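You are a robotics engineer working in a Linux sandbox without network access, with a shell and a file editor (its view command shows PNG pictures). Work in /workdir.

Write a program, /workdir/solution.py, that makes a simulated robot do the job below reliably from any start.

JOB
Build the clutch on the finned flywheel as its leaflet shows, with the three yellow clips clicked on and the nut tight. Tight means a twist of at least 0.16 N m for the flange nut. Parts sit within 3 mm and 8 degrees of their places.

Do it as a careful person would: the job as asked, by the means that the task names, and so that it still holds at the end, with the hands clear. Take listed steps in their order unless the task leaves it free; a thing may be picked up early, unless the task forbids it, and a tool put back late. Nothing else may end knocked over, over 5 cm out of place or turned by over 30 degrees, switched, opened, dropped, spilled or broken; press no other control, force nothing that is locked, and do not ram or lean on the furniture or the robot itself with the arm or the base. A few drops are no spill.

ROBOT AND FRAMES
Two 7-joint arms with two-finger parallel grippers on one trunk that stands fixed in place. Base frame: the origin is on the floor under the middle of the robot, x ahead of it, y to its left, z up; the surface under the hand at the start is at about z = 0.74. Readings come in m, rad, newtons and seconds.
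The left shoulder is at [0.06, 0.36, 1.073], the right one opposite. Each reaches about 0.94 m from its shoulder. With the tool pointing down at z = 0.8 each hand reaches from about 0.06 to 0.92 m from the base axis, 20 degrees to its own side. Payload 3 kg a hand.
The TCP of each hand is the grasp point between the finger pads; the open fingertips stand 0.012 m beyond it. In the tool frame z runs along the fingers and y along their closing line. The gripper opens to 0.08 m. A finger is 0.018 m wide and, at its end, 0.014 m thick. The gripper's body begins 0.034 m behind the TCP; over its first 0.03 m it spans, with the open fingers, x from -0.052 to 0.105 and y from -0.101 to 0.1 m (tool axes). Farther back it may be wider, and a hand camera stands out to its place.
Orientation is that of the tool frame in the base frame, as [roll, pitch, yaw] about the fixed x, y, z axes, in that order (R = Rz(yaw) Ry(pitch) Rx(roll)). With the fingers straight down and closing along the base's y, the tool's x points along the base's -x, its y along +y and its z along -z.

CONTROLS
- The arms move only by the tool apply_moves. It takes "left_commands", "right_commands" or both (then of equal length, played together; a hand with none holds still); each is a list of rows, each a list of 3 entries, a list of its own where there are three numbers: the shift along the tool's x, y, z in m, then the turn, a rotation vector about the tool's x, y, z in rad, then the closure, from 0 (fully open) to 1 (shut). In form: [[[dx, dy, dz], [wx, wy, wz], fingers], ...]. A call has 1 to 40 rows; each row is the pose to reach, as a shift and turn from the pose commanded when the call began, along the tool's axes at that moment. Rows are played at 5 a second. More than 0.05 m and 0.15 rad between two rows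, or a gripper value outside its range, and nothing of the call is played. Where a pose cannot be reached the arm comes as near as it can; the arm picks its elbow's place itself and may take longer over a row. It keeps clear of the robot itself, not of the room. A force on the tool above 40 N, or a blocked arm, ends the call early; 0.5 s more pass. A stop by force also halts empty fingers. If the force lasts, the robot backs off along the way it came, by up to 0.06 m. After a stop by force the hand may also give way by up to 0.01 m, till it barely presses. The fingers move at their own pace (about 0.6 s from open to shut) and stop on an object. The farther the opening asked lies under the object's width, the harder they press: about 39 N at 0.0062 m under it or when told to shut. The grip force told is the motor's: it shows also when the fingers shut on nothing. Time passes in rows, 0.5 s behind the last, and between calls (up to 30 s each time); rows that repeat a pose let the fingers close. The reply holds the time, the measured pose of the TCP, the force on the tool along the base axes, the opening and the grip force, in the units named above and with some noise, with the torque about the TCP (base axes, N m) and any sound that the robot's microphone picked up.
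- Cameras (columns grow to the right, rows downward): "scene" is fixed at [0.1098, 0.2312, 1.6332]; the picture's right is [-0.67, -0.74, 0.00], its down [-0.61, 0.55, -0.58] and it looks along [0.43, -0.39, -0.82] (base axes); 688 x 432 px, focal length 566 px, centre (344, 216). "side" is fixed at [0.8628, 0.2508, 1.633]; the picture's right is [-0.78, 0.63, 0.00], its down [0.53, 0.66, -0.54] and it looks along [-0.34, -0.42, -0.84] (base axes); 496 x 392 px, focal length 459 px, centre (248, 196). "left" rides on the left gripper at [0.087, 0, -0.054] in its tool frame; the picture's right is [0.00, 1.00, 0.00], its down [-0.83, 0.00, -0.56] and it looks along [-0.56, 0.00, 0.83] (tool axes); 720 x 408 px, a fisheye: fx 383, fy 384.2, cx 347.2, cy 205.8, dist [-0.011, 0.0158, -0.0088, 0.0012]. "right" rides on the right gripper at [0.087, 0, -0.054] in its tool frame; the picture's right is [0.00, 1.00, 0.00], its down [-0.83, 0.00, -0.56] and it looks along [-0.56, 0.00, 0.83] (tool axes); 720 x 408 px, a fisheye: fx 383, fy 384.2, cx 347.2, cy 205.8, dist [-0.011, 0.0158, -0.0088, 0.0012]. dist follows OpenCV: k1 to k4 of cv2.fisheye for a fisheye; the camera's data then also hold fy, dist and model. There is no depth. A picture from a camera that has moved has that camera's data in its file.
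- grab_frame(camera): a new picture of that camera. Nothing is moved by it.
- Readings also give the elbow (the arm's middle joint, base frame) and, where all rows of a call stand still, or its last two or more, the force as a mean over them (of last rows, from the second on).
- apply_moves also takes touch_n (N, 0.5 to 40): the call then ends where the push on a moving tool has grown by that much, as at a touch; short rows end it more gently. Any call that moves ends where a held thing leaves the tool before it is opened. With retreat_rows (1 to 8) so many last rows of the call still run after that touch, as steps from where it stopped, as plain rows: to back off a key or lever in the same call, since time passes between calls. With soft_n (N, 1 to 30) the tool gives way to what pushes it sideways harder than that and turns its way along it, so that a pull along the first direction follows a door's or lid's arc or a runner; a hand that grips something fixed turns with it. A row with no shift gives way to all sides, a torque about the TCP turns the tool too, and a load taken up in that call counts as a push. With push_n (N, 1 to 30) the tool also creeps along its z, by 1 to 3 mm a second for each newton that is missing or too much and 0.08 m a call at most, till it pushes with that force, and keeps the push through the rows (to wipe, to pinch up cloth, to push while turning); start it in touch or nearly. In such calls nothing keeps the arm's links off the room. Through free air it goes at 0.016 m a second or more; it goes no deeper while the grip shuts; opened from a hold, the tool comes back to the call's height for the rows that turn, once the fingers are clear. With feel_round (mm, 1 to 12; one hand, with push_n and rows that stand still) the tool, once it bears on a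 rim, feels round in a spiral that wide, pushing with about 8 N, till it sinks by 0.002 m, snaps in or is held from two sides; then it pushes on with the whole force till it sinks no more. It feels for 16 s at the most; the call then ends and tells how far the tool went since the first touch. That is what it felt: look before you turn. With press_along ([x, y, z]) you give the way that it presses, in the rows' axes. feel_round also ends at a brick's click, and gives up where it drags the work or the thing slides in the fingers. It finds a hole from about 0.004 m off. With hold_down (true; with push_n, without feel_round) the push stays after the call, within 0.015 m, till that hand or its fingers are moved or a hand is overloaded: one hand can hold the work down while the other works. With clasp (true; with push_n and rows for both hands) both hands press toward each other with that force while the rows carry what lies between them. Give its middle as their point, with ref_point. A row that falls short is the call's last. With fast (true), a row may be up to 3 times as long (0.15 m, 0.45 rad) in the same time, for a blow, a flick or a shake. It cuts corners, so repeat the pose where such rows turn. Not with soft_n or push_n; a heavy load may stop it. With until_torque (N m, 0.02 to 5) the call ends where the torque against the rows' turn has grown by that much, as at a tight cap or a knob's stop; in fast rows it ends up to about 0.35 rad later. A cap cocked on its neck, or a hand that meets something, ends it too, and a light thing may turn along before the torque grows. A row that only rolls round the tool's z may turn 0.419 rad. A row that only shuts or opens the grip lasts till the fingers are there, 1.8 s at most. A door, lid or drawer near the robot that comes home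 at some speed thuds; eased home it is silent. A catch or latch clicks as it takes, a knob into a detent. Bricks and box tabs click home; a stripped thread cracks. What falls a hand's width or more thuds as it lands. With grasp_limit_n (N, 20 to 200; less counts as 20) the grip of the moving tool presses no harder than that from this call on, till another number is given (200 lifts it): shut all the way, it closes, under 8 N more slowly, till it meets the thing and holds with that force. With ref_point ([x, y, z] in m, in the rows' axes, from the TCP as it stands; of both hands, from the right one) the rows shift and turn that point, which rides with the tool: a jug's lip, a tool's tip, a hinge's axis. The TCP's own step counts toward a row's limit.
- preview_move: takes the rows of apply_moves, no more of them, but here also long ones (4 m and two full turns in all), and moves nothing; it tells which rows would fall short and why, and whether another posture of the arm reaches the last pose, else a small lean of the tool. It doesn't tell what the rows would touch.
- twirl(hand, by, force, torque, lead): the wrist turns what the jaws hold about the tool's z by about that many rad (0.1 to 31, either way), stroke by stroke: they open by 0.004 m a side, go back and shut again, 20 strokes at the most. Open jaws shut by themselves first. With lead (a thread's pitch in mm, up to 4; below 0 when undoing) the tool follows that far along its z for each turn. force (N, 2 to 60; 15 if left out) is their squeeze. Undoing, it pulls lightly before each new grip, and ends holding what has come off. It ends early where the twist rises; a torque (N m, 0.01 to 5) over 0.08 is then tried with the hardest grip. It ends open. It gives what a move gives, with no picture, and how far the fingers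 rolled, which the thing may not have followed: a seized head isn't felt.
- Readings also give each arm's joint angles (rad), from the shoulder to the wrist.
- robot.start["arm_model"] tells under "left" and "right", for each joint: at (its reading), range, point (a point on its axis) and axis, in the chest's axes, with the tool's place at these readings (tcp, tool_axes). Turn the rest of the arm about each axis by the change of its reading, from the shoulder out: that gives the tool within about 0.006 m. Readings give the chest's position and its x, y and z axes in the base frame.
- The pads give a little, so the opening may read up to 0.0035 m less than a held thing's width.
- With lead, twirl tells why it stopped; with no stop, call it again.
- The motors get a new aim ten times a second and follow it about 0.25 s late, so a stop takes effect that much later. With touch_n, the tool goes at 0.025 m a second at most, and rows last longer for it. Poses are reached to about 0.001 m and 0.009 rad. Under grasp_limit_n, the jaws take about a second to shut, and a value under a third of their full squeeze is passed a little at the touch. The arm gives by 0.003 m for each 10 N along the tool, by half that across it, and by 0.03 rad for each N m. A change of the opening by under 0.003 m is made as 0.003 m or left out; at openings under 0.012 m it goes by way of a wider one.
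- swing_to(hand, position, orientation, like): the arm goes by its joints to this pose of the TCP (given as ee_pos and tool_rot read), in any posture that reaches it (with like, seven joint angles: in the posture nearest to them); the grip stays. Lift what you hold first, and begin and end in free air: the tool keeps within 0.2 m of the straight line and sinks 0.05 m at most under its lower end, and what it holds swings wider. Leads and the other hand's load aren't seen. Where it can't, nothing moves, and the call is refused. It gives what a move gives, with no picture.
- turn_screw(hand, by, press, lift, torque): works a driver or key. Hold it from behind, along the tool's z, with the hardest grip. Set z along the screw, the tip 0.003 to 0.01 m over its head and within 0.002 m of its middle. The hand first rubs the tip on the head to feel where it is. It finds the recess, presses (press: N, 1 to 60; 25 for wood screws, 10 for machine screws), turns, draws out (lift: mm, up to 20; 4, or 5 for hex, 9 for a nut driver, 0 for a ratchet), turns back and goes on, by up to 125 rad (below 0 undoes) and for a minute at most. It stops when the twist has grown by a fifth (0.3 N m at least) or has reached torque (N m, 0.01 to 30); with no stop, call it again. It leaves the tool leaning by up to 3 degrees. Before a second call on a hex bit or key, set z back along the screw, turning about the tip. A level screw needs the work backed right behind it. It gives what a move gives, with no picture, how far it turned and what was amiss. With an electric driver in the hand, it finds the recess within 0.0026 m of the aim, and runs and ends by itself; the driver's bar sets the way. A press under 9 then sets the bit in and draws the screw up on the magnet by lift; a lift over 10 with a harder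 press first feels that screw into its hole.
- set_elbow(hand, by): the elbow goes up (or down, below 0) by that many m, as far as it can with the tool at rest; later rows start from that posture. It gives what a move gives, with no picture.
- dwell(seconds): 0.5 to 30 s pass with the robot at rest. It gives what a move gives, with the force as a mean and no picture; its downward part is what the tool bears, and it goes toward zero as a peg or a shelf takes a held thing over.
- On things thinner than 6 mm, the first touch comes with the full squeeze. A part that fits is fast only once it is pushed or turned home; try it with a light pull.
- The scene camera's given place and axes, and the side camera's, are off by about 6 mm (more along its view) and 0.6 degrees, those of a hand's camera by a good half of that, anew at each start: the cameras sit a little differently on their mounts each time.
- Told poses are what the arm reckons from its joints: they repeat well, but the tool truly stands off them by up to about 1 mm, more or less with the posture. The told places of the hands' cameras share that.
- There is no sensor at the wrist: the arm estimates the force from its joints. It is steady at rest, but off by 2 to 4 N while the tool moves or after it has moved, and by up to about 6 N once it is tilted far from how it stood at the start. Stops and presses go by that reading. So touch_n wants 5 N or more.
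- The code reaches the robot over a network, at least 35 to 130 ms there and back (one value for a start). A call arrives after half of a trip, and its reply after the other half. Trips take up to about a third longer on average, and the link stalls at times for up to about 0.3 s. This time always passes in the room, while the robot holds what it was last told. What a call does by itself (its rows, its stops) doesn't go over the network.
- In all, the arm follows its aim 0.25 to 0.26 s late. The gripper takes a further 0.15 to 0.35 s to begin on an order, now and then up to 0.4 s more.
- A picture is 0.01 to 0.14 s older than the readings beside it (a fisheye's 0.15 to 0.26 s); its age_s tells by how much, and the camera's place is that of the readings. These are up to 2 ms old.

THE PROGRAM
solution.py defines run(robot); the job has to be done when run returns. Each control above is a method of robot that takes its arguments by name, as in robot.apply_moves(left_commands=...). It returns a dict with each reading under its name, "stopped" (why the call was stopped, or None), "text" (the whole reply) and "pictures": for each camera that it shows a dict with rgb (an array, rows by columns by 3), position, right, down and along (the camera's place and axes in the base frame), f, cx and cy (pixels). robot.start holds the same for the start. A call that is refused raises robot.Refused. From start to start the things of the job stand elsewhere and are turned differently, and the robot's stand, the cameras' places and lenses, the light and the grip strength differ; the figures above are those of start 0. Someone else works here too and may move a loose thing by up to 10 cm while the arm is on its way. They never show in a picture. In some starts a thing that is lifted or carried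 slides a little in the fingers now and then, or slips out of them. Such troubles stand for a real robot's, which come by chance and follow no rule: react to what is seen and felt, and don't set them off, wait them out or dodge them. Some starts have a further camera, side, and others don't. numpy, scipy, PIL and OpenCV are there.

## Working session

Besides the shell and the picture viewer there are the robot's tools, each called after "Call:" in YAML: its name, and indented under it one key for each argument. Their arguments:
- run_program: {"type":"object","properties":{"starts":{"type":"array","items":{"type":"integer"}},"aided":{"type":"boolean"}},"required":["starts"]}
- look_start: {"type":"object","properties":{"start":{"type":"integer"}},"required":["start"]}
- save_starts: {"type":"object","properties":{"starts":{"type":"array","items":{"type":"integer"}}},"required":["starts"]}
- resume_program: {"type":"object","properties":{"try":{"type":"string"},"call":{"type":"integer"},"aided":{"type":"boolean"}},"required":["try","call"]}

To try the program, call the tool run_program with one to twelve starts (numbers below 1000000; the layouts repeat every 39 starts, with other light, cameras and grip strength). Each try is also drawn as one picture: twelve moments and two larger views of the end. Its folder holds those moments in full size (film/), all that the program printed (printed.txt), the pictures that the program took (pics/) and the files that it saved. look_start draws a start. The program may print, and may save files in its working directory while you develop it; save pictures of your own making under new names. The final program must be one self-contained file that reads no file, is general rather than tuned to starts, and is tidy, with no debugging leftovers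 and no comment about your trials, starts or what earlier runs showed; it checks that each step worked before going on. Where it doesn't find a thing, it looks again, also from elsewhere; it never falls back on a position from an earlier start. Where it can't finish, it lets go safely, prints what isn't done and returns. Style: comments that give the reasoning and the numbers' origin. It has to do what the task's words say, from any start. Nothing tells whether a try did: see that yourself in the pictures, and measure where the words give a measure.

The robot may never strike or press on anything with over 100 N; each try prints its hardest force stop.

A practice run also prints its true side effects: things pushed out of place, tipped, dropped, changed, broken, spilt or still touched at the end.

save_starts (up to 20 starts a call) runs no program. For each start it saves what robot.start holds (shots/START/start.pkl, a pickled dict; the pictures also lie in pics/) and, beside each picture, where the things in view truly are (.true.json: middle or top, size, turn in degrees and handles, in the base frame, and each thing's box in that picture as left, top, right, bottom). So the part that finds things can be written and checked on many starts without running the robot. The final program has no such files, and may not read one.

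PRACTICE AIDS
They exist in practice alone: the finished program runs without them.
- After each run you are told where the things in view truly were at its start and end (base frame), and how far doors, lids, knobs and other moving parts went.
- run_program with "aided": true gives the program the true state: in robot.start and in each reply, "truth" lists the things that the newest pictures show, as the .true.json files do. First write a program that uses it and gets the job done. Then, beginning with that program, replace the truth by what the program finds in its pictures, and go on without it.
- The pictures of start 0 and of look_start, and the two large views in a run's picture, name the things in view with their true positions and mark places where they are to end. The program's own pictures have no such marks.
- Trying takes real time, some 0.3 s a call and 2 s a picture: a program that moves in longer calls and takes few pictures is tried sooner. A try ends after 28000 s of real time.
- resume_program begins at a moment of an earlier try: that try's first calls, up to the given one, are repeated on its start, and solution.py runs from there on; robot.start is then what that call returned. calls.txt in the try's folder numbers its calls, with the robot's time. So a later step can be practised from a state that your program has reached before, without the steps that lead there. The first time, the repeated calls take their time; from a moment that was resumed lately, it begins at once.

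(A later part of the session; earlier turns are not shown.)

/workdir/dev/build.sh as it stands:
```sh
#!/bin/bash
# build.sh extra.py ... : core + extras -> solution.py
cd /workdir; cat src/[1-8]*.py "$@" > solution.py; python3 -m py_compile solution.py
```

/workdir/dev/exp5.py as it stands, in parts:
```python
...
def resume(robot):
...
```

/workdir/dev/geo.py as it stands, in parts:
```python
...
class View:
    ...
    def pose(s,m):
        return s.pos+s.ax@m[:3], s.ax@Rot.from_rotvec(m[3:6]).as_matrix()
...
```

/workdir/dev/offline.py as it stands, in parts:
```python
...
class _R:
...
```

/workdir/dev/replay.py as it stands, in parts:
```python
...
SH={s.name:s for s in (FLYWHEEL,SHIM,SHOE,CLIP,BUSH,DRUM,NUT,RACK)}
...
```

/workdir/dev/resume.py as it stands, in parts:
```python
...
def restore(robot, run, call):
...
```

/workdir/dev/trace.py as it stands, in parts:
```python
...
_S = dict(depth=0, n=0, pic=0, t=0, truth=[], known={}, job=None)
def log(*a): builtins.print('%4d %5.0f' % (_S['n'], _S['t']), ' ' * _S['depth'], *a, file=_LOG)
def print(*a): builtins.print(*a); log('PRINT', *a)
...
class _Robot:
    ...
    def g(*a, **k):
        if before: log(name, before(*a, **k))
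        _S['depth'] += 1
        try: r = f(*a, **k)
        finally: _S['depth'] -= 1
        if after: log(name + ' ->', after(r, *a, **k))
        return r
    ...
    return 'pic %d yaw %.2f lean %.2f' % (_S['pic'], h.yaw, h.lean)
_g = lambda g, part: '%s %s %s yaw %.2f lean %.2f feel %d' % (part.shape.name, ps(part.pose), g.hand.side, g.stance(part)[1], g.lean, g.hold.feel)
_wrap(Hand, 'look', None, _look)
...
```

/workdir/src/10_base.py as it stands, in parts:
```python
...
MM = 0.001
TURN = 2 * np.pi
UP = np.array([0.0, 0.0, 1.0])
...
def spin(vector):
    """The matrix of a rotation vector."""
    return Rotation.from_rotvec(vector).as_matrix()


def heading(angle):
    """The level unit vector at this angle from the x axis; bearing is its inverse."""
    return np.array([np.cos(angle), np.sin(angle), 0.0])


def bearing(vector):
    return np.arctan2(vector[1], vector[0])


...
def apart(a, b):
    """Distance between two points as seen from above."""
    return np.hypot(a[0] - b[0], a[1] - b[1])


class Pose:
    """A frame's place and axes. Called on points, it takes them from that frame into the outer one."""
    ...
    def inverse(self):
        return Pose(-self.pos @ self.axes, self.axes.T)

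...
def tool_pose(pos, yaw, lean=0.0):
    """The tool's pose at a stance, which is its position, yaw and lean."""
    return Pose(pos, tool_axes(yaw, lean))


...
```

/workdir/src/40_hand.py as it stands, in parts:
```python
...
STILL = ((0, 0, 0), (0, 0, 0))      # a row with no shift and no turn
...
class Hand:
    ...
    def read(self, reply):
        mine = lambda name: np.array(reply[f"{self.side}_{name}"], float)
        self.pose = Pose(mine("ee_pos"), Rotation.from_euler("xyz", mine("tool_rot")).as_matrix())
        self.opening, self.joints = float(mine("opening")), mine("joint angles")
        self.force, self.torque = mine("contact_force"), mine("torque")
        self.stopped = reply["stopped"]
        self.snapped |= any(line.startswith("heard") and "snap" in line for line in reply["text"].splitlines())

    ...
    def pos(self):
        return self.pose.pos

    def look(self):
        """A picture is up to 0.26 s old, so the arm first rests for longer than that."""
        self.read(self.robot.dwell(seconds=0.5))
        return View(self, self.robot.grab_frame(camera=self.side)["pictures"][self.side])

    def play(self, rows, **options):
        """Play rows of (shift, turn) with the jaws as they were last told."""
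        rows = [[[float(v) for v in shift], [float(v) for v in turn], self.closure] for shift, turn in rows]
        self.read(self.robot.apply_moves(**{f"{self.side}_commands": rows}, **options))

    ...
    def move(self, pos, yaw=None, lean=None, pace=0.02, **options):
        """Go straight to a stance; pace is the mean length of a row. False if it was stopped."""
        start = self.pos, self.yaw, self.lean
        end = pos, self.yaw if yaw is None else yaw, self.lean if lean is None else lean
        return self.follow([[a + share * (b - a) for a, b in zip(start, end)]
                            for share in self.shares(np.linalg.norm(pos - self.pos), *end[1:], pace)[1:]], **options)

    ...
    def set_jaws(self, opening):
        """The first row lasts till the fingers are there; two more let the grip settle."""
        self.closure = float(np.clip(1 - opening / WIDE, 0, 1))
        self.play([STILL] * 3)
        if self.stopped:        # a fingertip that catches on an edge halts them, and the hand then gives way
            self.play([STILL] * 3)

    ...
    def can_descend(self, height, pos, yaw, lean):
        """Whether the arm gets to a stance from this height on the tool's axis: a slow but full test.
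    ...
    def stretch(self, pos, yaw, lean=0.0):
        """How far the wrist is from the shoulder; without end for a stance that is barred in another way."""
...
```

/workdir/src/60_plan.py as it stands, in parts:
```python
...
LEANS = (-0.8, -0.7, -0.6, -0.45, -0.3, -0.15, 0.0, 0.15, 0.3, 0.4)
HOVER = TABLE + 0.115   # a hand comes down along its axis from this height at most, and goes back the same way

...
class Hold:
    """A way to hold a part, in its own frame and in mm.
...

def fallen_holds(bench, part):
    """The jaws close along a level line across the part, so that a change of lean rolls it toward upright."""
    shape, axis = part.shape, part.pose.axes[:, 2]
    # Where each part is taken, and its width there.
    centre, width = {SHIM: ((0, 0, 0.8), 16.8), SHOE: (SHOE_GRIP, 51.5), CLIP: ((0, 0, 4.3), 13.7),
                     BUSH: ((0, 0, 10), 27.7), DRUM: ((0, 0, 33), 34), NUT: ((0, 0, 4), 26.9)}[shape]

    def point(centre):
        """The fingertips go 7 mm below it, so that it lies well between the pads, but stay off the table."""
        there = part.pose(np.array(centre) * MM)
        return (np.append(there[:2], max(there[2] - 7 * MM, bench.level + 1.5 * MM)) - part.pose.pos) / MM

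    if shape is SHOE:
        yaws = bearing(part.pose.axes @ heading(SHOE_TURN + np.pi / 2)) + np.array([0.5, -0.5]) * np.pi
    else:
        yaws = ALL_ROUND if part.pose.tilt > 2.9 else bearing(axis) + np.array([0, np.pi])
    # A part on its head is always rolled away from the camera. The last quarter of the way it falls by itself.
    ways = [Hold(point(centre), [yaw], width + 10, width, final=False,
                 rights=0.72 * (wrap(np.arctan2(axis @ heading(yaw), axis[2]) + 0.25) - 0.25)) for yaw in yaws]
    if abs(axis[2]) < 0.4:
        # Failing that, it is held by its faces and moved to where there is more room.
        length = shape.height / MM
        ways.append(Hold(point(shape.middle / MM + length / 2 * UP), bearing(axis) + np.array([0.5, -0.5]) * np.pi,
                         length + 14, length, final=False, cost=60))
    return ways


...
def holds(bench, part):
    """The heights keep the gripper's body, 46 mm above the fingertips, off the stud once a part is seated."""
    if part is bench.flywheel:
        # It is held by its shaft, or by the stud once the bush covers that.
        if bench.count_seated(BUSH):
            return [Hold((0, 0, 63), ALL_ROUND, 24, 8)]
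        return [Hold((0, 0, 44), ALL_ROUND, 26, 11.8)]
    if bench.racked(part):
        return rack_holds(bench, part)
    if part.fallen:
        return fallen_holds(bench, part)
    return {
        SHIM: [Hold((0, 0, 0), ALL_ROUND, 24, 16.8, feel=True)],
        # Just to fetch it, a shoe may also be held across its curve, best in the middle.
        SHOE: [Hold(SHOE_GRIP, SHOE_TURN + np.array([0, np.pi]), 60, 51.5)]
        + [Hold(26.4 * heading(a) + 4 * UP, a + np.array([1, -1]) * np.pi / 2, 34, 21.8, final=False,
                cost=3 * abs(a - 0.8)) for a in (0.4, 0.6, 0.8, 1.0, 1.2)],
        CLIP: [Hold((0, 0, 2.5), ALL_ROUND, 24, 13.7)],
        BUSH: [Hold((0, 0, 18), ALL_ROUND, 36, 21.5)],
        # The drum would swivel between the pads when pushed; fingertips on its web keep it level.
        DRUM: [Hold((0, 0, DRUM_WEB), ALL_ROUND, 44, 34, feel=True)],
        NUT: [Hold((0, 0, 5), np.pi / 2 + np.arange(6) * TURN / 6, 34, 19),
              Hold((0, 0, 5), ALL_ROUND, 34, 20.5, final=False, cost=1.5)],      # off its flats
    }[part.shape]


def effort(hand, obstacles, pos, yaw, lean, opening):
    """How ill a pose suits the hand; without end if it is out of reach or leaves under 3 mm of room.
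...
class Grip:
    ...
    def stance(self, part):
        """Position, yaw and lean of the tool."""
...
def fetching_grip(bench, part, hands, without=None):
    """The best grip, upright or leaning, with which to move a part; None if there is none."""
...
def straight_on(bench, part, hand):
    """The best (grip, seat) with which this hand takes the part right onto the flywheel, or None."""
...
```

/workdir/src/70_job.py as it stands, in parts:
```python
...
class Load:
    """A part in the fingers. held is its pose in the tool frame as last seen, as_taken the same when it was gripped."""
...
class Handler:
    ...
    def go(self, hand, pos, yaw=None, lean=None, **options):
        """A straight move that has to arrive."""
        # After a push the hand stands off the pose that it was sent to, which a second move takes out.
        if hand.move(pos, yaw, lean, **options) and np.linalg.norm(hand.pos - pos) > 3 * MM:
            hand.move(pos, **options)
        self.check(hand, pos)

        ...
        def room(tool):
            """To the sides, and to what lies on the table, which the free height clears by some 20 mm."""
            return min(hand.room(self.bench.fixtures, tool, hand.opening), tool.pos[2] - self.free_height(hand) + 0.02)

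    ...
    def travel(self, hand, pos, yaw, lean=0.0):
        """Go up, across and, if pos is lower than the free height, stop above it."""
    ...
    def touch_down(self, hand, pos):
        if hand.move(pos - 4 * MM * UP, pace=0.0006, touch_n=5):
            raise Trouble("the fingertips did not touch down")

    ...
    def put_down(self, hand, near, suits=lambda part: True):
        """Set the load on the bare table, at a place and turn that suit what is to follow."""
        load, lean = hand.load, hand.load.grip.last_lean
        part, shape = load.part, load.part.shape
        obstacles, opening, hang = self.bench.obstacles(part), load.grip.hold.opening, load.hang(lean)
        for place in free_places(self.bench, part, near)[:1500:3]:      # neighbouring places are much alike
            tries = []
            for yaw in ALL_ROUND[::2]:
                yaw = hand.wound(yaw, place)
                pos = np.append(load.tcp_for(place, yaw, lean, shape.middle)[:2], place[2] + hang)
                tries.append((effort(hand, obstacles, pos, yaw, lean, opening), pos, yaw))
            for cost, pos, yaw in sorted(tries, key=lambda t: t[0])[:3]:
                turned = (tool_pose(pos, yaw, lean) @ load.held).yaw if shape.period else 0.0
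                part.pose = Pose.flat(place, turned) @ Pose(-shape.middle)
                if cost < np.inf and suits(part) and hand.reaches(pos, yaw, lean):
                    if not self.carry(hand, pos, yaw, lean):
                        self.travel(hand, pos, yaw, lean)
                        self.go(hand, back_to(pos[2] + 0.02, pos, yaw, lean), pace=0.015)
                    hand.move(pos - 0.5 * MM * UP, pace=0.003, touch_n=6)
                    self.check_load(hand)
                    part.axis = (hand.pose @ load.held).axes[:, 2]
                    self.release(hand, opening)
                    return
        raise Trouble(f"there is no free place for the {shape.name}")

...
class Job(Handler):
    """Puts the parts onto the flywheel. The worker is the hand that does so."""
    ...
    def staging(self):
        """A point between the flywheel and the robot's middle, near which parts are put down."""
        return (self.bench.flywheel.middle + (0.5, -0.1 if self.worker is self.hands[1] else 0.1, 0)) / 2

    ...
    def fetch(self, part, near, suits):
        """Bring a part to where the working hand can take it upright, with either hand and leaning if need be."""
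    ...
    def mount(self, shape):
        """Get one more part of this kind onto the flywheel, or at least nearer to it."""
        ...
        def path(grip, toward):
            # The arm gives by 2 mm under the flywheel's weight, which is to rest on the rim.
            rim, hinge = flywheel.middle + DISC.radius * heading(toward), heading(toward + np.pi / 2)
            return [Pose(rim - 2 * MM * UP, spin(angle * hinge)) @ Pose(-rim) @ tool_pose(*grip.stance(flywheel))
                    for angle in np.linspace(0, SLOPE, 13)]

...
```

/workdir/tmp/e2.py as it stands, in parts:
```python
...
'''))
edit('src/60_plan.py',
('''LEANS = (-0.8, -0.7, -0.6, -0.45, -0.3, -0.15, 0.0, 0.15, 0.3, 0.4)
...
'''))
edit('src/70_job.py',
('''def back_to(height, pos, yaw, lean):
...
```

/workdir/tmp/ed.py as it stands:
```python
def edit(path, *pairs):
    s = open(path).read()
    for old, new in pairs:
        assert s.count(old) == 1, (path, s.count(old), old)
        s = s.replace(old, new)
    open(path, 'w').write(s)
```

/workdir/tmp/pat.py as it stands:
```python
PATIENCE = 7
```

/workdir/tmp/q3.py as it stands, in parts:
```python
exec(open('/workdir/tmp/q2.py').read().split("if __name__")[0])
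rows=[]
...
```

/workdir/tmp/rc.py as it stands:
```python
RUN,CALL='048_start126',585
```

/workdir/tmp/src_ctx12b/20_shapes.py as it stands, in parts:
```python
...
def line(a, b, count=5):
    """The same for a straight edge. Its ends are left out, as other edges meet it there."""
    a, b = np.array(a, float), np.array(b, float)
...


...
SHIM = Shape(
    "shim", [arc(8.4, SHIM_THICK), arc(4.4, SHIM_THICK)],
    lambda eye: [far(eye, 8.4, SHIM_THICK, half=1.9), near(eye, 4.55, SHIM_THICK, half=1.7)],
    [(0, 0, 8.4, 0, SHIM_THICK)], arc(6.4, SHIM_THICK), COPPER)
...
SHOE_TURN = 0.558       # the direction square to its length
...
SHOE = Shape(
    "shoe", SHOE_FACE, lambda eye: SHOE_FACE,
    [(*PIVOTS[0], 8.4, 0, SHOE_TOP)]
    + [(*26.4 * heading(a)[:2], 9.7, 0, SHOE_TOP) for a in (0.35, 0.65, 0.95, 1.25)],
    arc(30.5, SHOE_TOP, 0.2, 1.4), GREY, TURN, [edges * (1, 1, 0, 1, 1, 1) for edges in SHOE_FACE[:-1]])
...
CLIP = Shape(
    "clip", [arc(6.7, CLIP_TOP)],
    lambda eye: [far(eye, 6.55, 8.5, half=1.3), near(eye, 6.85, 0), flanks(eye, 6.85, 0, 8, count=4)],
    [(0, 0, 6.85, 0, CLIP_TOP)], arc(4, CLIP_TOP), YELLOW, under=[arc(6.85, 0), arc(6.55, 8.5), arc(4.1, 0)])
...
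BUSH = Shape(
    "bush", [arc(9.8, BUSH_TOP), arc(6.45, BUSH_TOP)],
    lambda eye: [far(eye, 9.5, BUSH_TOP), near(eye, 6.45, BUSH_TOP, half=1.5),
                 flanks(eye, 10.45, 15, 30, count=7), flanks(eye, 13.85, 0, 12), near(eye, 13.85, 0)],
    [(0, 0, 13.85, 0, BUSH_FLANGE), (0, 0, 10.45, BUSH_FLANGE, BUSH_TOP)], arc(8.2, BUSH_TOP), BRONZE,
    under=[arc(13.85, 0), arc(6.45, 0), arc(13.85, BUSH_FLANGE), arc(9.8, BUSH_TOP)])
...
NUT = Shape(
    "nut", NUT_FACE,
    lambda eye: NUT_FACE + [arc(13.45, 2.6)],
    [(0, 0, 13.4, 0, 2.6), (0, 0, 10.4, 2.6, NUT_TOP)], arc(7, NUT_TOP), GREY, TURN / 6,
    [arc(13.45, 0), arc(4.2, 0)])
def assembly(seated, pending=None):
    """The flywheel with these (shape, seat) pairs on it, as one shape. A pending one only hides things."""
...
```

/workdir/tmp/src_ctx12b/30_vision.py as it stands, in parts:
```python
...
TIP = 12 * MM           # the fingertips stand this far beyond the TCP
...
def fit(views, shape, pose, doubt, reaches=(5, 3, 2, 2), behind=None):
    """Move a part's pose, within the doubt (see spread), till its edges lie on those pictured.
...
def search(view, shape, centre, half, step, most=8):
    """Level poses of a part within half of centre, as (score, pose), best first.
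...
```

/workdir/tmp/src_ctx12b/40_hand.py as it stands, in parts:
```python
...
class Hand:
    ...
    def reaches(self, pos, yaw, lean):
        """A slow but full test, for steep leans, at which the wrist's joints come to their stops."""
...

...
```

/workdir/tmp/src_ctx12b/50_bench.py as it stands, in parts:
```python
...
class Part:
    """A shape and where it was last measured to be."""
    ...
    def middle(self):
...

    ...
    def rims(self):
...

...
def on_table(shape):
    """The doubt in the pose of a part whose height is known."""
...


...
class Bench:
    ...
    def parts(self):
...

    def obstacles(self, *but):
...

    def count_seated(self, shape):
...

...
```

```bash
cd /workdir && python3 - <<'EOF'
import sys; sys.path.insert(0,'tmp')
from ed import edit
edit('src/70_job.py', ("if cost < np.inf and suits(part) and hand.reaches(pos, yaw, lean):", "if cost < np.inf and hand.can_descend(HOVER, pos, yaw, lean) and suits(part):"))
edit('src/60_plan.py', ("from this height at most, and", "from about this height, and"))
EOF
cat dev/load.py | head -20; cat > tmp/q2.py <<'EOF'
exec(open('/workdir/dev/offline.py').read())
import time
B={**pickle.load(open('tmp/benches0.pkl','rb')),**pickle.load(open('tmp/benches1.pkl','rb'))}
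def bench_of(s):
    job=Job(_R()); b=job.bench; d=B[s]; b.fixtures,b.bare=d['fixtures'],d['bare']; b.flywheel=Part(assembly([]),Pose(*d['fw'])); b.loose=[Part(SH[n],Pose(p,a)) for n,p,a in d['loose']]
    return job,b
if __name__=='__main__':
  for s in sorted(B):
    job,b=bench_of(s); out=[]; t0=time.time()
    for p in b.loose:
        if p.shape is SHIM: continue
        gr=fetching_grip(b,p,job.hands[::-1])
        if not gr: out.append('%s %s NONE'%(p.shape.name,(p.middle[:2]*1000).round()))
        else:
            st=gr.stance(p); c=effort(gr.hand,b.obstacles(p),*st,gr.opening)
            if c>2.5: out.append('%s %s c%.1f lean %.2f sw%d st%d rm%d'%(p.shape.name,(p.middle[:2]*1000).round(),c,st[2],gr.sweep,1000*gr.hand.stretch(*st),1000*gr.hand.room(b.obstacles(p),tool_pose(*st),gr.opening)))
    print(s,'%.1fs'%(time.time()-t0),out)
EOF
python3 tmp/q2.py
```

```text
import pickle,glob,sys,os,json,time
for f in sorted(glob.glob('/workdir/src/[1-8]*.py'))+['/workdir/dev/draw.py']: exec(compile(open(f).read(),f,'exec'))
np.set_printoptions(suppress=True,linewidth=200,precision=4)
class FakeHand:
    def __init__(s,d): s.told_mount=s.mount=Pose(*map(np.array,d['told'])); s.opening=d['opening']; s.side=d['side']
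def load_views(pattern,hands=None):
    hands={} if hands is None else hands; out=[]
    for f in sorted(glob.glob(pattern)):
        d=pickle.load(open(f,'rb')); h=hands.setdefault(d['side'],FakeHand(d)); h.opening=d['opening']
        if 'mount' in d and not hasattr(h,'own'): h.mount=Pose(*d['mount'])
        h.pose=Pose(d['pos'],d['axes'])
        v=View(h,d['pic']); v.name=os.path.basename(f)[:-4]; v.d=d; out.append(v)
    return out
def read_pic(png):
    j=json.load(open(png[:-4]+'.json')); j['rgb']=cv2.imread(png)[:,:,::-1].copy(); return j
def survey_views(run):
    info=json.load(open(run+'/info.json')); pngs=[p for p in sorted(glob.glob(run+'/pics/*.png')) if '000_' not in p]
    hands={}; out=[]
    for d,png in zip(info['views'],pngs):
        new=d['side'] not in hands; h=hands.setdefault(d['side'],FakeHand(d)); h.opening=d['opening']; pic=read_pic(png)
0 2.7s []
1 2.0s []
2 2.1s ['clip [ 550. -479.] c3.9 lean -0.80 sw0 st433 rm17']
3 2.3s []
4 1.9s []
5 2.0s []
6 1.8s []
7 2.0s []
8 1.8s []
9 1.8s []
10 2.0s ['clip [ 670. -561.] c4.8 lean -0.70 sw0 st580 rm6']
11 2.0s []
12 1.5s []
13 1.6s ['shoe [817.  29.] c4.3 lean -0.45 sw0 st678 rm5']
14 1.7s []
15 1.9s []
16 1.4s []
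17 2.0s []
18 1.5s ['shoe [860.  86.] c3.7 lean -0.60 sw0 st691 rm24', 'shoe [ 865. -163.] c2.8 lean -0.60 sw0 st678 rm30']
19 2.2s []
20 2.1s []
21 2.1s ['nut [ 896. -376.] c5.4 lean 0.30 sw-1 st706 rm8']
22 2.3s []
23 2.1s ['shoe [845.  92.] c2.6 lean 0.30 sw0 st695 rm25']
24 1.5s ['bush [ 873. -119.] c3.4 lean -0.45 sw0 st695 rm25']
25 1.8s []
26 2.1s []
27 1.4s ['bush [ 865. -141.] c2.8 lean -0.45 sw0 st681 rm18']
28 1.7s ['nut [823. -44.] c3.7 lean -0.45 sw0 st674 rm8']
29 2.0s []
30 2.3s []
31 2.1s []
32 2.5s []
33 2.0s []
34 1.8s []
35 1.1s ['nut [ 890. -113.] c6.6 lean -0.60 sw0 st699 rm3']
36 1.4s ['clip [ 878. -267.] c3.8 lean -0.45 sw0 st676 rm7']
37 2.2s []
38 1.8s []
```

```bash
cd /workdir && cat > tmp/q5.py <<'EOF'
import sys
__name__='x'
exec(open('/workdir/tmp/q2.py').read())
rng=np.random.default_rng(int(sys.argv[1]))
class Done(Exception): pass
for n in range(int(sys.argv[2])):
    s=int(rng.integers(39)); job,b=bench_of(s); job.worker=job.hands[1]
    shape=[CLIP,BUSH,NUT,SHOE,CLIP][n%5]; p=next(q for q in b.loose if q.shape is shape)
    ok=[x for x in b.bare if min(apart(x,q.middle)-q.shape.radius for q in b.parts() if q is not p)>0.03 and apart(x,b.flywheel.middle)<0.22]
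    place=ok[rng.integers(len(ok))]; yaw=rng.uniform(0,TURN); tilt=np.pi if shape is SHOE or n%10==4 else 1.57
    p.pose=Pose(axes=spin(yaw*UP)@spin(tilt*heading(SHOE_TURN+np.pi/2))); low,high=p.rims().min(0),p.rims().max(0)
    p.pose=Pose(place-(low+high*(1,1,0))/(2,2,1),p.pose.axes); p.axis=p.pose.axes[:,2]
    t0=time.time(); g=fetching_grip(b,p,job.hands[::-1]); msg='%2d %s %s tilt %.1f'%(s,shape.name,(place[:2]*1000).round(),tilt)
    if not g: print(msg,'NO GRIP'); continue
    h=g.hand; st=g.stance(p); h.pose=tool_pose(*st); h.yaw,h.lean=st[1:]; h.opening=g.hold.width
    h.load=Load(p,g,h.pose.inverse()@p.pose); t1=time.time()
    def carry(hand,pos,yaw,lean): raise Done('%s yaw %.2f'%((pos[:2]*1000).round(),yaw))
    job.carry=carry
    try: job.put_down(h,job.staging(),lambda q: straight_on(b,q,job.worker))
    except (Done,Trouble) as e: print(msg,h.side,'lean %.2f -> %.2f rights %.2f'%(g.lean,g.last_lean,g.hold.rights),e,'%.1fs %.1fs'%(t1-t0,time.time()-t1))
EOF
(python3 tmp/q5.py 1 25 > tmp/o1.txt 2>&1 &) ; python3 tmp/q5.py 2 25; sleep 20; cat tmp/o1.txt
```

```text
32 clip [ 540. -240.] tilt 1.6 right lean -0.80 -> 0.33 rights 1.13 [ 477. -182.] yaw 0.52 0.1s 0.1s
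16 bush [750. -10.] tilt 1.6 left lean 0.15 -> -0.80 rights -1.13 [429. -90.] yaw 0.00 0.0s 0.1s
13 nut [ 570. -440.] tilt 1.6 right lean 0.00 -> 0.40 rights 1.13 [ 348. -159.] yaw 2.62 0.1s 0.1s
38 shoe [370. -40.] tilt 3.1 NO GRIP
21 clip [610. -20.] tilt 3.1 right lean 0.40 -> -0.80 rights -2.26 [407.  -5.] yaw 2.09 0.4s 0.1s
11 clip [ 690. -100.] tilt 1.6 left lean 0.30 -> -0.80 rights -1.13 [ 434. -208.] yaw 0.52 0.0s 0.1s
29 bush [ 570. -250.] tilt 1.6 right lean 0.30 -> -0.80 rights -1.13 [ 411. -230.] yaw 0.52 0.0s 0.0s
36 nut [550. -90.] tilt 1.6 right lean -0.30 -> -0.80 rights -1.13 [462. -50.] yaw 0.00 0.1s 0.1s
36 shoe [ 830. -150.] tilt 3.1 NO GRIP
14 clip [ 460. -290.] tilt 1.6 right lean -0.60 -> -0.80 rights -1.13 [ 358. -257.] yaw 2.09 0.0s 0.1s
12 clip [ 610. -230.] tilt 1.6 right lean 0.30 -> -0.80 rights -1.13 [496.  52.] yaw 2.62 0.0s 0.1s
27 bush [ 820. -330.] tilt 1.6 right lean 0.00 -> -0.80 rights -1.13 [558. 113.] yaw -1.05 0.0s 0.0s
38 nut [410.  70.] tilt 1.6 right lean 0.30 -> -0.80 rights -1.13 [417. 132.] yaw 2.62 0.1s 0.1s
 8 shoe [ 500. -330.] tilt 3.1 right lean 0.40 -> -0.80 rights -2.26 [404. -59.] yaw 0.52 0.0s 0.0s
27 clip [ 500. -240.] tilt 3.1 right lean 0.40 -> -0.80 rights -2.26 [555. 100.] yaw 3.14 0.3s 0.1s
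37 clip [360. 180.] tilt 1.6 right lean -0.80 -> 0.33 rights 1.13 [ 400. -213.] yaw 1.57 0.1s 0.1s
20 bush [740. -80.] tilt 1.6 right lean 0.30 -> 0.30 rights 0.00 [449. -33.] yaw 0.52 0.0s 0.1s
23 nut [ 550. -320.] tilt 1.6 right lean 0.30 -> -0.80 rights -1.13 [ 373. -120.] yaw 0.00 0.0s 0.1s
23 shoe [480. -30.] tilt 3.1 left lean 0.40 -> -0.80 rights -2.26 [ 362. -109.] yaw 0.00 0.0s 0.0s
18 clip [ 720. -150.] tilt 1.6 right lean 0.30 -> -0.80 rights -1.13 [ 395. -150.] yaw 0.00 0.0s 0.1s
18 clip [730. -50.] tilt 1.6 right lean 0.30 -> -0.80 rights -1.13 [ 395. -150.] yaw 0.00 0.0s 0.1s
 2 bush [ 560. -200.] tilt 1.6 right lean 0.15 -> -0.80 rights -1.13 [329. -21.] yaw 0.52 0.1s 0.0s
 3 nut [570. -60.] tilt 1.6 right lean 0.30 -> -0.80 rights -1.13 [ 443. -170.] yaw 0.00 0.1s 0.1s
29 shoe [ 580. -250.] tilt 3.1 right lean 0.40 -> -0.80 rights -2.26 [ 451. -118.] yaw 0.52 0.0s 0.0s
10 clip [ 480. -230.] tilt 3.1 left lean 0.40 -> -0.80 rights -2.26 [ 445. -160.] yaw -3.14 0.3s 0.1s
18 clip [530. 120.] tilt 1.6 right lean 0.30 -> -0.80 rights -1.13 [ 395. -150.] yaw 0.00 0.1s 0.1s
 1 bush [490.  20.] tilt 1.6 left lean -0.80 -> 0.33 rights 1.13 [440. -50.] yaw -1.05 0.1s 0.1s
 9 nut [690.  50.] tilt 1.6 right lean 0.30 -> -0.80 rights -1.13 [ 403. -148.] yaw 0.52 0.1s 0.1s
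10 shoe [ 720. -160.] tilt 3.1 right lean 0.30 -> -0.80 rights -2.26 [ 384. -150.] yaw 0.52 0.0s 0.0s
25 clip [ 560. -370.] tilt 3.1 right lean 0.40 -> -0.80 rights -2.26 [ 393. -215.] yaw 1.05 0.2s 0.1s
33 clip [540.  20.] tilt 1.6 left lean -0.70 -> 0.40 rights 1.13 [360.  73.] yaw -1.57 0.1s 0.1s
31 bush [ 440. -180.] tilt 1.6 right lean -0.30 -> -0.80 rights -1.13 [ 337. -112.] yaw 0.52 0.1s 0.1s
 4 nut [510. -10.] tilt 1.6 right lean -0.80 -> 0.33 rights 1.13 [ 458. -231.] yaw 0.52 0.1s 0.1s
38 shoe [350. 120.] tilt 3.1 right lean 0.40 -> -0.80 rights -2.26 [418. 143.] yaw 2.62 0.0s 0.0s
35 clip [ 510. -250.] tilt 1.6 right lean -0.80 -> 0.33 rights 1.13 [ 497. -142.] yaw 0.52 0.0s 0.1s
 0 clip [ 530. -180.] tilt 1.6 right lean -0.30 -> 0.40 rights 1.13 [310.  10.] yaw 1.05 0.1s 0.1s
19 bush [720. 370.] tilt 1.6 NO GRIP
29 nut [ 770. -230.] tilt 1.6 right lean 0.00 -> 0.00 rights 0.00 [ 343. -166.] yaw 0.52 0.0s 0.1s
11 shoe [ 670. -110.] tilt 3.1 right lean 0.30 -> -0.80 rights -2.26 [ 524. -301.] yaw 0.00 0.0s 0.0s
28 clip [480.   0.] tilt 3.1 right lean 0.40 -> -0.80 rights -2.26 [ 450. -105.] yaw 1.57 0.4s 0.1s
16 clip [ 570. -310.] tilt 1.6 right lean -0.80 -> 0.33 rights 1.13 [ 437. -142.] yaw 0.52 0.0s 0.1s
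16 bush [ 670. -250.] tilt 1.6 right lean 0.30 -> -0.80 rights -1.13 [431. -90.] yaw 0.52 0.0s 0.0s
14 nut [ 560. -170.] tilt 1.6 right lean -0.70 -> 0.40 rights 1.13 [478.   9.] yaw 0.52 0.1s 0.1s
16 shoe [430. -80.] tilt 3.1 right lean 0.40 -> -0.80 rights -2.26 [423. -78.] yaw 1.05 0.0s 0.0s
34 clip [ 460. -140.] tilt 1.6 right lean -0.45 -> 0.40 rights 1.13 [ 380. -181.] yaw 1.57 0.1s 0.1s
17 clip [610.  20.] tilt 1.6 right lean 0.30 -> -0.80 rights -1.13 [ 390. -115.] yaw 1.57 0.1s 0.1s
 8 bush [530. -60.] tilt 1.6 right lean -0.80 -> 0.33 rights 1.13 [420. -50.] yaw 0.52 0.1s 0.0s
13 nut [ 640. -420.] tilt 1.6 right lean 0.15 -> -0.80 rights -1.13 [ 352. -159.] yaw 0.52 0.0s 0.1s
26 shoe [ 630. -100.] tilt 3.1 right lean 0.30 -> -0.80 rights -2.26 [ 470. -128.] yaw 0.52 0.0s 0.0s
 2 clip [ 360. -230.] tilt 3.1 left lean 0.40 -> -0.80 rights -2.26 [337. -25.] yaw -2.09 0.2s 0.1s
```

```bash
cd /workdir && python3 - <<'EOF'
import sys; sys.path.insert(0,'tmp')
from ed import edit
edit('src/60_plan.py',
('''    if abs(axis[2]) < 0.4:
        # Failing that, it is held by its faces and moved to where there is more room.
        length = shape.height / MM
        ways.append(Hold(point(shape.middle / MM + length / 2 * UP), bearing(axis) + np.array([0.5, -0.5]) * np.pi,
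                         length + 14, length, final=False, cost=60))
    return ways
''','''    # Failing that, it is moved to where there is more room: held by its faces, or a shoe on its back across its curve.
    if abs(axis[2]) < 0.4:
        length = shape.height / MM
        ways.append(Hold(point(shape.middle / MM + length / 2 * UP), closing_along(axis),
                         length + 14, length, final=False, cost=60))
    elif shape is SHOE:
        ways.append(Hold(point(26.4 * heading(0.8)), closing_along(part.pose.axes @ heading(0.8)),
                         34, 21.8, final=False, cost=60))
    return ways
'''),
('''        yaws = bearing(part.pose.axes @ heading(SHOE_TURN + np.pi / 2)) + np.array([0.5, -0.5]) * np.pi
''','''        yaws = closing_along(part.pose.axes @ heading(SHOE_TURN + np.pi / 2))
'''),
('''def fallen_holds(bench, part):
''','''def closing_along(line):
    """The two yaws of the tool at which the jaws close along this line."""
    return bearing(line) + np.array([0.5, -0.5]) * np.pi


def fallen_holds(bench, part):
'''),
('''        + [Hold(26.4 * heading(a) + 4 * UP, a + np.array([1, -1]) * np.pi / 2, 34, 21.8, final=False,
                cost=3 * abs(a - 0.8)) for a in (0.4, 0.6, 0.8, 1.0, 1.2)],
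''','''        + [Hold(26.4 * heading(a) + 4 * UP, closing_along(heading(a)), 34, 21.8, final=False, cost=3 * abs(a - 0.8))
           for a in (0.4, 0.6, 0.8, 1.0, 1.2)],
'''))
edit('src/60_plan.py', ("def closing_along(line):\n    \"\"\"The two yaws of the tool at which the jaws close along this line.\"\"\"\n    return bearing(line)", "def closing_along(way):\n    \"\"\"The two yaws of the tool at which the jaws close along this direction.\"\"\"\n    return bearing(way)"))
EOF
cat > tmp/r2.py <<'EOF'

exec(open('/workdir/dev/resume.py').read())
def run(robot):
    R=_Robot(robot); job=restore(R,RUN,CALL); b=job.bench
    try:
        while b.count_seated(SHIM)<3: job.mount(SHIM)
        print('done')
    except Exception: log(traceback.format_exc()); builtins.print(traceback.format_exc()[-600:])
EOF
echo "RUN,CALL='050_start133',59" > tmp/rc.py; dev/build.sh dev/trace.py tmp/pat.py tmp/rc.py tmp/r2.py; awk 'length>120' src/*.py; python3 tmp/q5.py 2 10
```

```text
32 clip [ 540. -240.] tilt 1.6 right lean -0.80 -> 0.33 rights 1.13 [ 477. -182.] yaw 0.52 0.1s 0.1s
16 bush [750. -10.] tilt 1.6 left lean 0.15 -> -0.80 rights -1.13 [429. -90.] yaw 0.00 0.0s 0.1s
13 nut [ 570. -440.] tilt 1.6 right lean 0.00 -> 0.40 rights 1.13 [ 348. -159.] yaw 2.62 0.0s 0.1s
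38 shoe [370. -40.] tilt 3.1 right lean 0.00 -> 0.00 rights 0.00 [419. 145.] yaw 1.05 0.1s 0.0s
21 clip [610. -20.] tilt 3.1 right lean 0.40 -> -0.80 rights -2.26 [407.  -5.] yaw 2.09 0.4s 0.1s
11 clip [ 690. -100.] tilt 1.6 left lean 0.30 -> -0.80 rights -1.13 [ 434. -208.] yaw 0.52 0.0s 0.1s
29 bush [ 570. -250.] tilt 1.6 right lean 0.30 -> -0.80 rights -1.13 [ 411. -230.] yaw 0.52 0.0s 0.0s
36 nut [550. -90.] tilt 1.6 right lean -0.30 -> -0.80 rights -1.13 [462. -50.] yaw 0.00 0.0s 0.0s
36 shoe [ 830. -150.] tilt 3.1 right lean 0.30 -> 0.30 rights 0.00 [463. -25.] yaw 0.52 0.0s 0.0s
14 clip [ 460. -290.] tilt 1.6 right lean -0.60 -> -0.80 rights -1.13 [ 358. -257.] yaw 2.09 0.0s 0.1s
```

Call:
resume_program:
  try: "050_start133"
  call: 59

```text
start 133: the program ran to its end; ended at 110 s after 22 calls; force stops 0; side effects: none; picture: runs/051_start133/film.png
truly, at the start (base frame, m): finned flywheel middle [0.624, -0.105, 0.776], turned 78.0 degrees; copper shim middle [0.695, 0.086, 0.756], turned -90.0 degrees; clutch shoe middle [0.602, 0.03, 0.746], turned 125.0 degrees; copper shim middle [0.697, 0.054, 0.747], turned -90.0 degrees; clutch shoe middle [0.628, 0.128, 0.746], turned 78.0 degrees; copper shim middle [0.696, 0.009, 0.747], turned -82.0 degrees; clutch shoe middle [0.634, -0.209, 0.746], turned 95.0 degrees; bronze bush middle [0.735, -0.262, 0.756], turned -123.0 degrees; clutch drum middle [0.873, -0.415, 0.76], turned 120.0 degrees; pivot clip middle [0.686, -0.301, 0.744], turned 28.0 degrees; pivot clip middle [0.841, -0.094, 0.744], turned -50.0 degrees; pivot clip middle [0.769, -0.175, 0.744], turned -69.0 degrees; flange nut middle [0.663, -0.365, 0.747], turned 90.0 degrees; valve cap middle [0.695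, 0.281, 0.751], turned -90.0 degrees
truly, at the end (base frame, m): finned flywheel middle [0.624, -0.105, 0.776], turned 78.0 degrees; copper shim middle [0.695, 0.086, 0.756], turned -90.0 degrees; clutch shoe middle [0.602, 0.03, 0.746], turned 125.0 degrees; copper shim middle [0.697, 0.054, 0.747], turned -90.0 degrees; clutch shoe middle [0.628, 0.128, 0.746], turned 78.0 degrees; copper shim middle [0.586, -0.046, 0.741], turned -137.0 degrees; clutch shoe middle [0.634, -0.209, 0.746], turned 95.0 degrees; bronze bush middle [0.735, -0.262, 0.756], turned -123.0 degrees; clutch drum middle [0.873, -0.415, 0.76], turned 120.0 degrees; pivot clip middle [0.686, -0.301, 0.744], turned 28.0 degrees; pivot clip middle [0.841, -0.094, 0.744], turned -50.0 degrees; pivot clip middle [0.769, -0.175, 0.744], turned -69.0 degrees; flange nut middle [0.663, -0.365, 0.747], turned 90.0 degrees; valve cap middle [0.695, 0.281, 0.751], turned -90.0 degrees; valve cap middle [0.695, 0.353, 0.751], turned -90.0 degrees; inlet strainer middle [0.78, 0.32, 0.766], turned -90.0 degrees
ile "solution.py", line 2073, in bring_over
    beside = self.carry(hand, above + (beside_flywheel(shape) - apart(middle, centre)) * outward + 2 * MM * UP, yaw)
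  File "solution.py", line 2358, in g
    try: r = f(*a, **k)
             ~^^^^^^^^^
  File "solution.py", line 1586, in carry
    self.check(hand, way[-1][0])
    ~~~~~~~~~~^^^^^^^^^^^^^^^^^^
  File "solution.py", line 1521, in check
    self.check_load(hand)
    ~~~~~~~~~~~~~~~^^^^^^
  File "solution.py", line 1531, in check_load
    raise Trouble(f"the {name} has left the fingers")
<run_path>.Trouble: the shim has left the fingers
```

```bash
cd /workdir && head -n 34 runs/051_start133/log.txt | cut -c1-250; grep -n "has left" -B8 runs/050_start153/log.txt | head -24 | cut -c1-200
```

```text
   1    82  mount ======== shim
   1    82   examine shim [696.7   9.1   6. ] y0.0 t0.00 right yaw 1.57 lean 0.00 feel 1
   1    82    route -> (1, True)
   2    86    . r [696.5   9.8 101.2] o80.1 F [-1.2, 0.7, 0.0] Tz 0.06 e-212 swing 
   4    87    look -> pic 1 yaw 1.58 lean 0.00
   4    87    locate -> True shim [696.3   9.3   6. ] y0.0 t0.00 m1.00 
   4    87   take shim [696.3   9.3   6. ] y0.0 t0.00 right yaw 1.57 lean 0.00 feel 1
   5    88    . r [696.5   9.7 101.2] o21.6 F [-1.3, 0.5, -0.4] Tz 0.08 e-213  
   6    90    . r [696.7   9.8  48. ] o21.6 F [-2.7, 0.9, -1.2] Tz 0.02 e-207  
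   8    91    look -> pic 2 yaw 1.57 lean 0.00
   9    92    . r [696.3  11.1  40.7] o21.6 F [-1.4, -0.5, -1.4] Tz -0.01 e-207  
  10    93    . r [696.7  10.   20.5] o21.6 F [-0.4, 0.5, -1.2] Tz 0.06 e-205 {'touch_n': 8} 
  11    96    . r [697.   10.2  19.1] o21.6 F [-0.9, 0.5, -2.6] Tz 0.06 e-205 {'touch_n': 5} ['stopped in row 8 (right hand): the force on the tool changed by as much as was asked; the commanded pose now l']
  12    97    . r [697.1  10.4  19.2] o21.8 F [-0.1, 2.4, -2.4] Tz 0.01 e-204  
  13    98    . r [696.9  10.4  19.3] o21.6 F [0.9, 1.3, -1.4] Tz 0.0 e-205  
  14    98    . r [696.8  10.7  20.5] o21.6 F [-0.8, 0.4, -0.9] Tz -0.03 e-205  
  15   100    . r [696.8  10.7  20.5] o18.7 F [-0.8, 0.3, -1.1] Tz -0.04 e-205  
  16   102    . r [696.7  10.4  19. ] o18.7 F [-0.5, 0.4, -0.1] Tz -0.02 e-205 {'touch_n': 5} ['stopped in row 9 (right hand): the force on the tool changed by as much as was asked; the commanded pose now l']
  17   103    . r [696.7  10.5  19.1] o14.7 F [-2.1, 0.4, 0.0] Tz 0.05 e-204  
  19   104    look -> pic 3 yaw 1.57 lean 0.00
  19   104      refit shim [ 1. -0.  0.] m0.47
  20   106    . r [696.2   9.6  34. ] o14.7 F [-0.5, -0.4, -2.5] Tz -0.17 e-207  
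  21   107    . r [696.6   9.9  38.1] o14.7 F [-2.2, 0.6, -1.4] Tz -0.08 e-208  
  22   110    . r [577.3 -58.2  47.6] o0.0 F [-0.7, 1.6, -0.5] Tz -0.11 e-201  ['stopped in row 13 (right hand): the held thing left the tool; the commanded pose is now the measured one']
  22   110  Traceback (most recent call last):
  File "solution.py", line 2429, in run
    while b.count_seated(SHIM)<3: job.mount(SHIM)
                                  ~~~~~~~~~^^^^^^
  File "solution.py", line 2358, in g
    try: r = f(*a, **k)
             ~^^^^^^^^^
  File "solution.py", line 1984, in mount
    self.put_on(part, seat)
    ~~~~~~~~~~~^^^^^^^^^^^^
176- 126   160    . r [694.5  62.7  20.8] o23.8 F [1.0, -2.1, 0.2] Tz -0.1 e-185 {'touch_n': 8} 
177- 127   162    . r [694.4  62.5  18.6] o20.9 F [0.7, -1.9, 0.5] Tz -0.11 e-185 {'touch_n': 5} ['stopped in row 8 (right hand): the force on the tool changed by as much as was asked; the commanded p
178- 128   164    . r [694.4  62.6  18.6] o15.6 F [0.8, -1.9, 0.6] Tz -0.11 e-185  
179- 130   165    look -> pic 35 yaw 1.57 lean -0.00
180- 130   165      refit shim [-0.6 -0.  -0. ] m1.00
181- 131   166    . r [693.9  62.5  33. ] o15.6 F [-1.9, -1.5, -1.5] Tz -0.14 e-187  
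182- 132   167    . r [694.2  62.4  37.7] o15.6 F [-1.5, -0.3, -1.1] Tz -0.1 e-187  
183- 133   169    . r [682.1 -89.2  46.4] o0.0 F [-0.9, 0.2, -0.2] Tz -0.12 e-255  ['stopped in row 9 (right hand): the held thing left the tool; the commanded pose is now the measured one']
184: 133   169  PRINT Setback 1: the shim has left the fingers.
--
346- 249   306     . r [791.3 -28.7  39.6] o33.6 F [-0.1, 0.1, 0.9] Tz 0.09 e-231  
347- 250   308     . r [797.4 -27.2  18.8] o33.6 F [-0.4, 1.0, 1.3] Tz -0.05 e-229 {'touch_n': 8} 
348- 251   309     . r [797.5 -27.3  18.9] o22.1 F [-0.2, 0.8, 1.5] Tz -0.05 e-229  
349- 253   310     look -> pic 66 yaw 3.20 lean -0.30
350- 253   310       refit shoe [0.2 0.  0.1] m0.41
351- 254   312     . r [793.9 -27.6  34.2] o22.1 F [0.9, 0.1, 0.3] Tz 0.07 e-230  
352- 254   312    put_down shoe
353- 255   314      . r [691.3 -57.4  63.5] o0.0 F [-0.4, -0.5, 0.5] Tz 0.05 e-211  ['stopped in row 6 (right hand): the held thing left the tool; the commanded pose is now the measured one']
354: 255   314  PRINT Setback 2: the shoe has left the fingers.
--
710- 501   634    look -> pic 122 yaw 0.26 lean 0.00
711- 502   635    . r [ 796.7 -193.6   52.6] o35.5 F [0.7, -1.8, -0.7] Tz -0.05 e-289  
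712- 503   636    . r [ 797.8 -193.8   29.4] o35.5 F [0.9, -1.6, -0.4] Tz -0.16 e-287 {'touch_n': 8} 
713- 504   638    . r [ 797.8 -193.8   29.5] o20.4 F [0.9, -1.3, -0.5] Tz -0.15 e-287  
```

```bash
cd /workdir && cat > tmp/s1.py <<'EOF'
import glob,re
rows=[]
for f in sorted(glob.glob('runs/0[345]*/log.txt')):
    L=open(f).read().split('\n')
    other=sum(bool(re.search(r'PRINT.*the (shoe|clip|bush|drum|nut|flywheel) has (left|slid)',l)) for l in L)
    out=[]
    for i,l in enumerate(L):
        m=re.search(r'take shim \[\s*(\S+)\s+(\S+)\s+(\S+)\s*\] y\S+ t(\S+) .*feel (\d)',l)
        if not m: continue
        o=None; res='ok'; z=None
        for k in range(i+1,len(L)):
            if re.search(r'mount ====|take ',L[k]): break
            if 'refit' in L[k] and o is None:
                for j in range(k,i,-1):
                    mm=re.search(r' o(\d+\.\d)',L[j])
                    if mm: o=mm.group(1); break
            if 'PRINT' in L[k]: res=L[k].split('PRINT')[1].split(':')[-1].replace('the shim ','').strip()[:22]; break
        kind='lean' if float(m.group(4))>0.2 else 'rib' if m.group(5)=='0' else 'rack' if float(m.group(3))>3 else 'tab'
        if kind!='rib' or res!='ok': out.append('%s %s %s'%(kind,o,res))
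    if out: print(f[5:-8],'others',other,out)
EOF
python3 tmp/s1.py
```

```text
032_start40 others 1 ['rack None ok']
032_start46 others 1 ['rack None ok', 'rack None has left the fingers.']
033_start39 others 0 ['rack None ok', 'lean None ok', 'tab None ok']
033_start40 others 2 ['rack None ok']
033_start46 others 0 ['rack None has left the fingers.', 'rack None ok']
033_start58 others 0 ['rack None ok']
033_start74 others 0 ['tab None has left the fingers.', 'tab None is not on its seat.']
034_start39 others 0 ['rack None ok', 'lean None ok', 'tab None has left the fingers.', 'tab None ok']
034_start40 others 0 ['rib None the flywheel is not wh', 'rack None ok']
034_start46 others 0 ['rack None has left the fingers.', 'tab None has left the fingers.', 'tab None ok', 'rack None ok']
039_start84 others 1 ['rib None has left the fingers.', 'rack None ok']
039_start86 others 0 ['rack None ok', 'tab None ok', 'rack None has left the fingers.', 'tab None ok']
039_start88 others 0 ['rack None ok']
039_start89 others 0 ['rack None ok']
040_start88 others 0 ['rack None ok']
041_start106 others 0 ['rack None ok', 'tab None ok']
041_start88 others 0 ['rack None has left the fingers.', 'rack None ok']
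041_start98 others 1 ['rib None is not on its seat.', 'tab None is not on its seat.', 'tab None ok']
044_start111 others 1 ['rib 16.0 has left the fingers.', 'tab 14.8 ok']
045_start113 others 1 ['tab 15.0 has left the fingers.', 'tab 15.0 ok']
045_start114 others 1 ['rack 14.7 ok']
045_start115 others 0 ['rib 15.8 the flywheel is not wh', 'tab 14.8 has left the fingers.', 'tab 14.8 is not on its seat.']
045_start116 others 1 ['rack 15.6 ok']
045_start117 others 1 ['rack 15.8 has left the fingers.', 'rack 15.6 has left the fingers.', 'tab 15.8 has left the fingers.', 'tab 15.6 ok', 'lean 15.6 ok', 'tab 14.7 ok']
045_start118 others 2 ['rack 15.7 ok']
045_start121 others 0 ['rib 15.6 the flywheel is not wh', 'tab 14.8 ok']
045_start124 others 0 ['rack 15.7 ok', 'rack 15.7 ok']
048_start113 others 2 ['rib 15.7 has left the fingers.', 'tab 15.7 ok', 'rib 15.7 has left the fingers.', 'tab 15.0 ok']
048_start116 others 1 ['rack 14.7 ok']
048_start130 others 1 ['lean 15.8 ok', 'tab 15.8 ok']
048_start133 others 0 ['rack 14.7 ok', 'rack 14.7 has left the fingers.', 'rack 14.7 ok', 'tab 15.8 ok']
048_start135 others 0 ['lean 15.6 ok', 'tab 14.8 ok']
048_start136 others 2 ['rack 16.0 ok']
048_start141 others 3 ['tab 15.0 ok']
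048_start144 others 1 ['lean None is not where it was.', 'rib 15.8 has left the fingers.', 'tab 14.9 has left the fingers.', 'tab 14.9 ok']
048_start146 others 0 ['lean 15.8 ok', 'tab 15.8 ok']
050_start113 others 4 ['rib 15.7 has left the fingers.', 'tab 15.0 ok']
050_start133 others 0 ['rack 14.7 ok', 'rack None the jaws closed to 0.0', 'rack 15.0 ok', 'tab 15.8 ok']
050_start135 others 0 ['lean 15.8 ok', 'tab 15.6 ok']
050_start147 others 0 ['rib 15.8 would not go on.', 'tab 15.8 ok']
050_start152 others 1 ['tab 14.8 has left the fingers.', 'tab 14.8 has left the fingers.', 'tab 15.8 ok']
050_start153 others 3 ['rack 15.6 has left the fingers.', 'tab 14.9 ok']
051_start133 others 0 ['rack 14.7 ok']
```

```bash
cd /workdir && cat > tmp/r3.py <<'EOF'

exec(open('/workdir/dev/resume.py').read())
def run(robot):
    R=_Robot(robot); job=restore(R,RUN,CALL); b=job.bench; h=job.worker
    try:
        shim=max((p for p in b.loose if p.shape is SHIM), key=lambda p:p.middle[2])
        job.fetch(shim, np.array([0.52,-0.03,0.74]), lambda p: True)
        home=shim.middle.copy(); rng=np.random.default_rng(1)
        def where():
            h.look(); c=[np.array(t['centre']) for t in _S['truth'] if 'shim' in t['name'] and t['centre'][2]<0.744]
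            return np.append(c[0][:2], b.level)
        for n in range(N):
            name,push,limit,open_to=VARIANTS[n%len(VARIANTS)]
            yaw=rng.uniform(-0.3,1.6)
            h.play([STILL],grasp_limit_n=200)
            h.set_jaws(24*MM); job.travel(h,home+0.1*UP,yaw); p=where()
            job.go(h,p+0.04*UP); v=h.look(); p=fit([v],SHIM,Pose(p),on_table(SHIM),(10,5,3,2)).pos
            pos=np.append(p[:2],b.level+TIP); job.go(h,pos+3*MM*UP,pace=0.004); job.touch_down(h,pos); z0=h.pos[2]
            if push: h.move(h.pos-push*MM*UP)
            z1=h.pos[2]; f1=h.force[2]
            h.closure=1-open_to/80; h.play([STILL]*6,**({'grasp_limit_n':limit} if limit else {})); o=h.opening; z2=h.pos[2]
            h.move(h.pos+0.02*UP,pace=0.005); o1=h.opening; os_=[]
            for k in range(2):
                if h.opening>0.01: h.move(home+(-0.06,-0.1,0.03)); os_.append(h.opening)
                if h.opening>0.01: h.move(home+(0,0,0.03)); os_.append(h.opening)
            ok=h.opening>0.01
            print(name,'yaw %.1f z %.1f %.1f %.1f F%.0f o %.1f %.1f'%(yaw,*(1000*(np.array([z0,z1,z2])-b.level)),f1,o*1000,o1*1000),mm(os_),'OK' if ok else 'DROP')
            if ok: h.move(home+(0,0,0.0135),pace=0.004)
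            h.set_jaws(24*MM); h.move(h.pos+0.03*UP)
    except Exception: log(traceback.format_exc()); builtins.print(traceback.format_exc()[-600:])
EOF
cat > tmp/rc.py <<'EOF'
RUN,CALL='050_start133',59
VARIANTS=[('full',0,None,0),('push3',3,None,0),('lim20',0,20,0),('op15',0,None,15)]; N=32
EOF
dev/build.sh dev/trace.py tmp/pat.py tmp/rc.py tmp/r3.py
```

```text
(no output)
```

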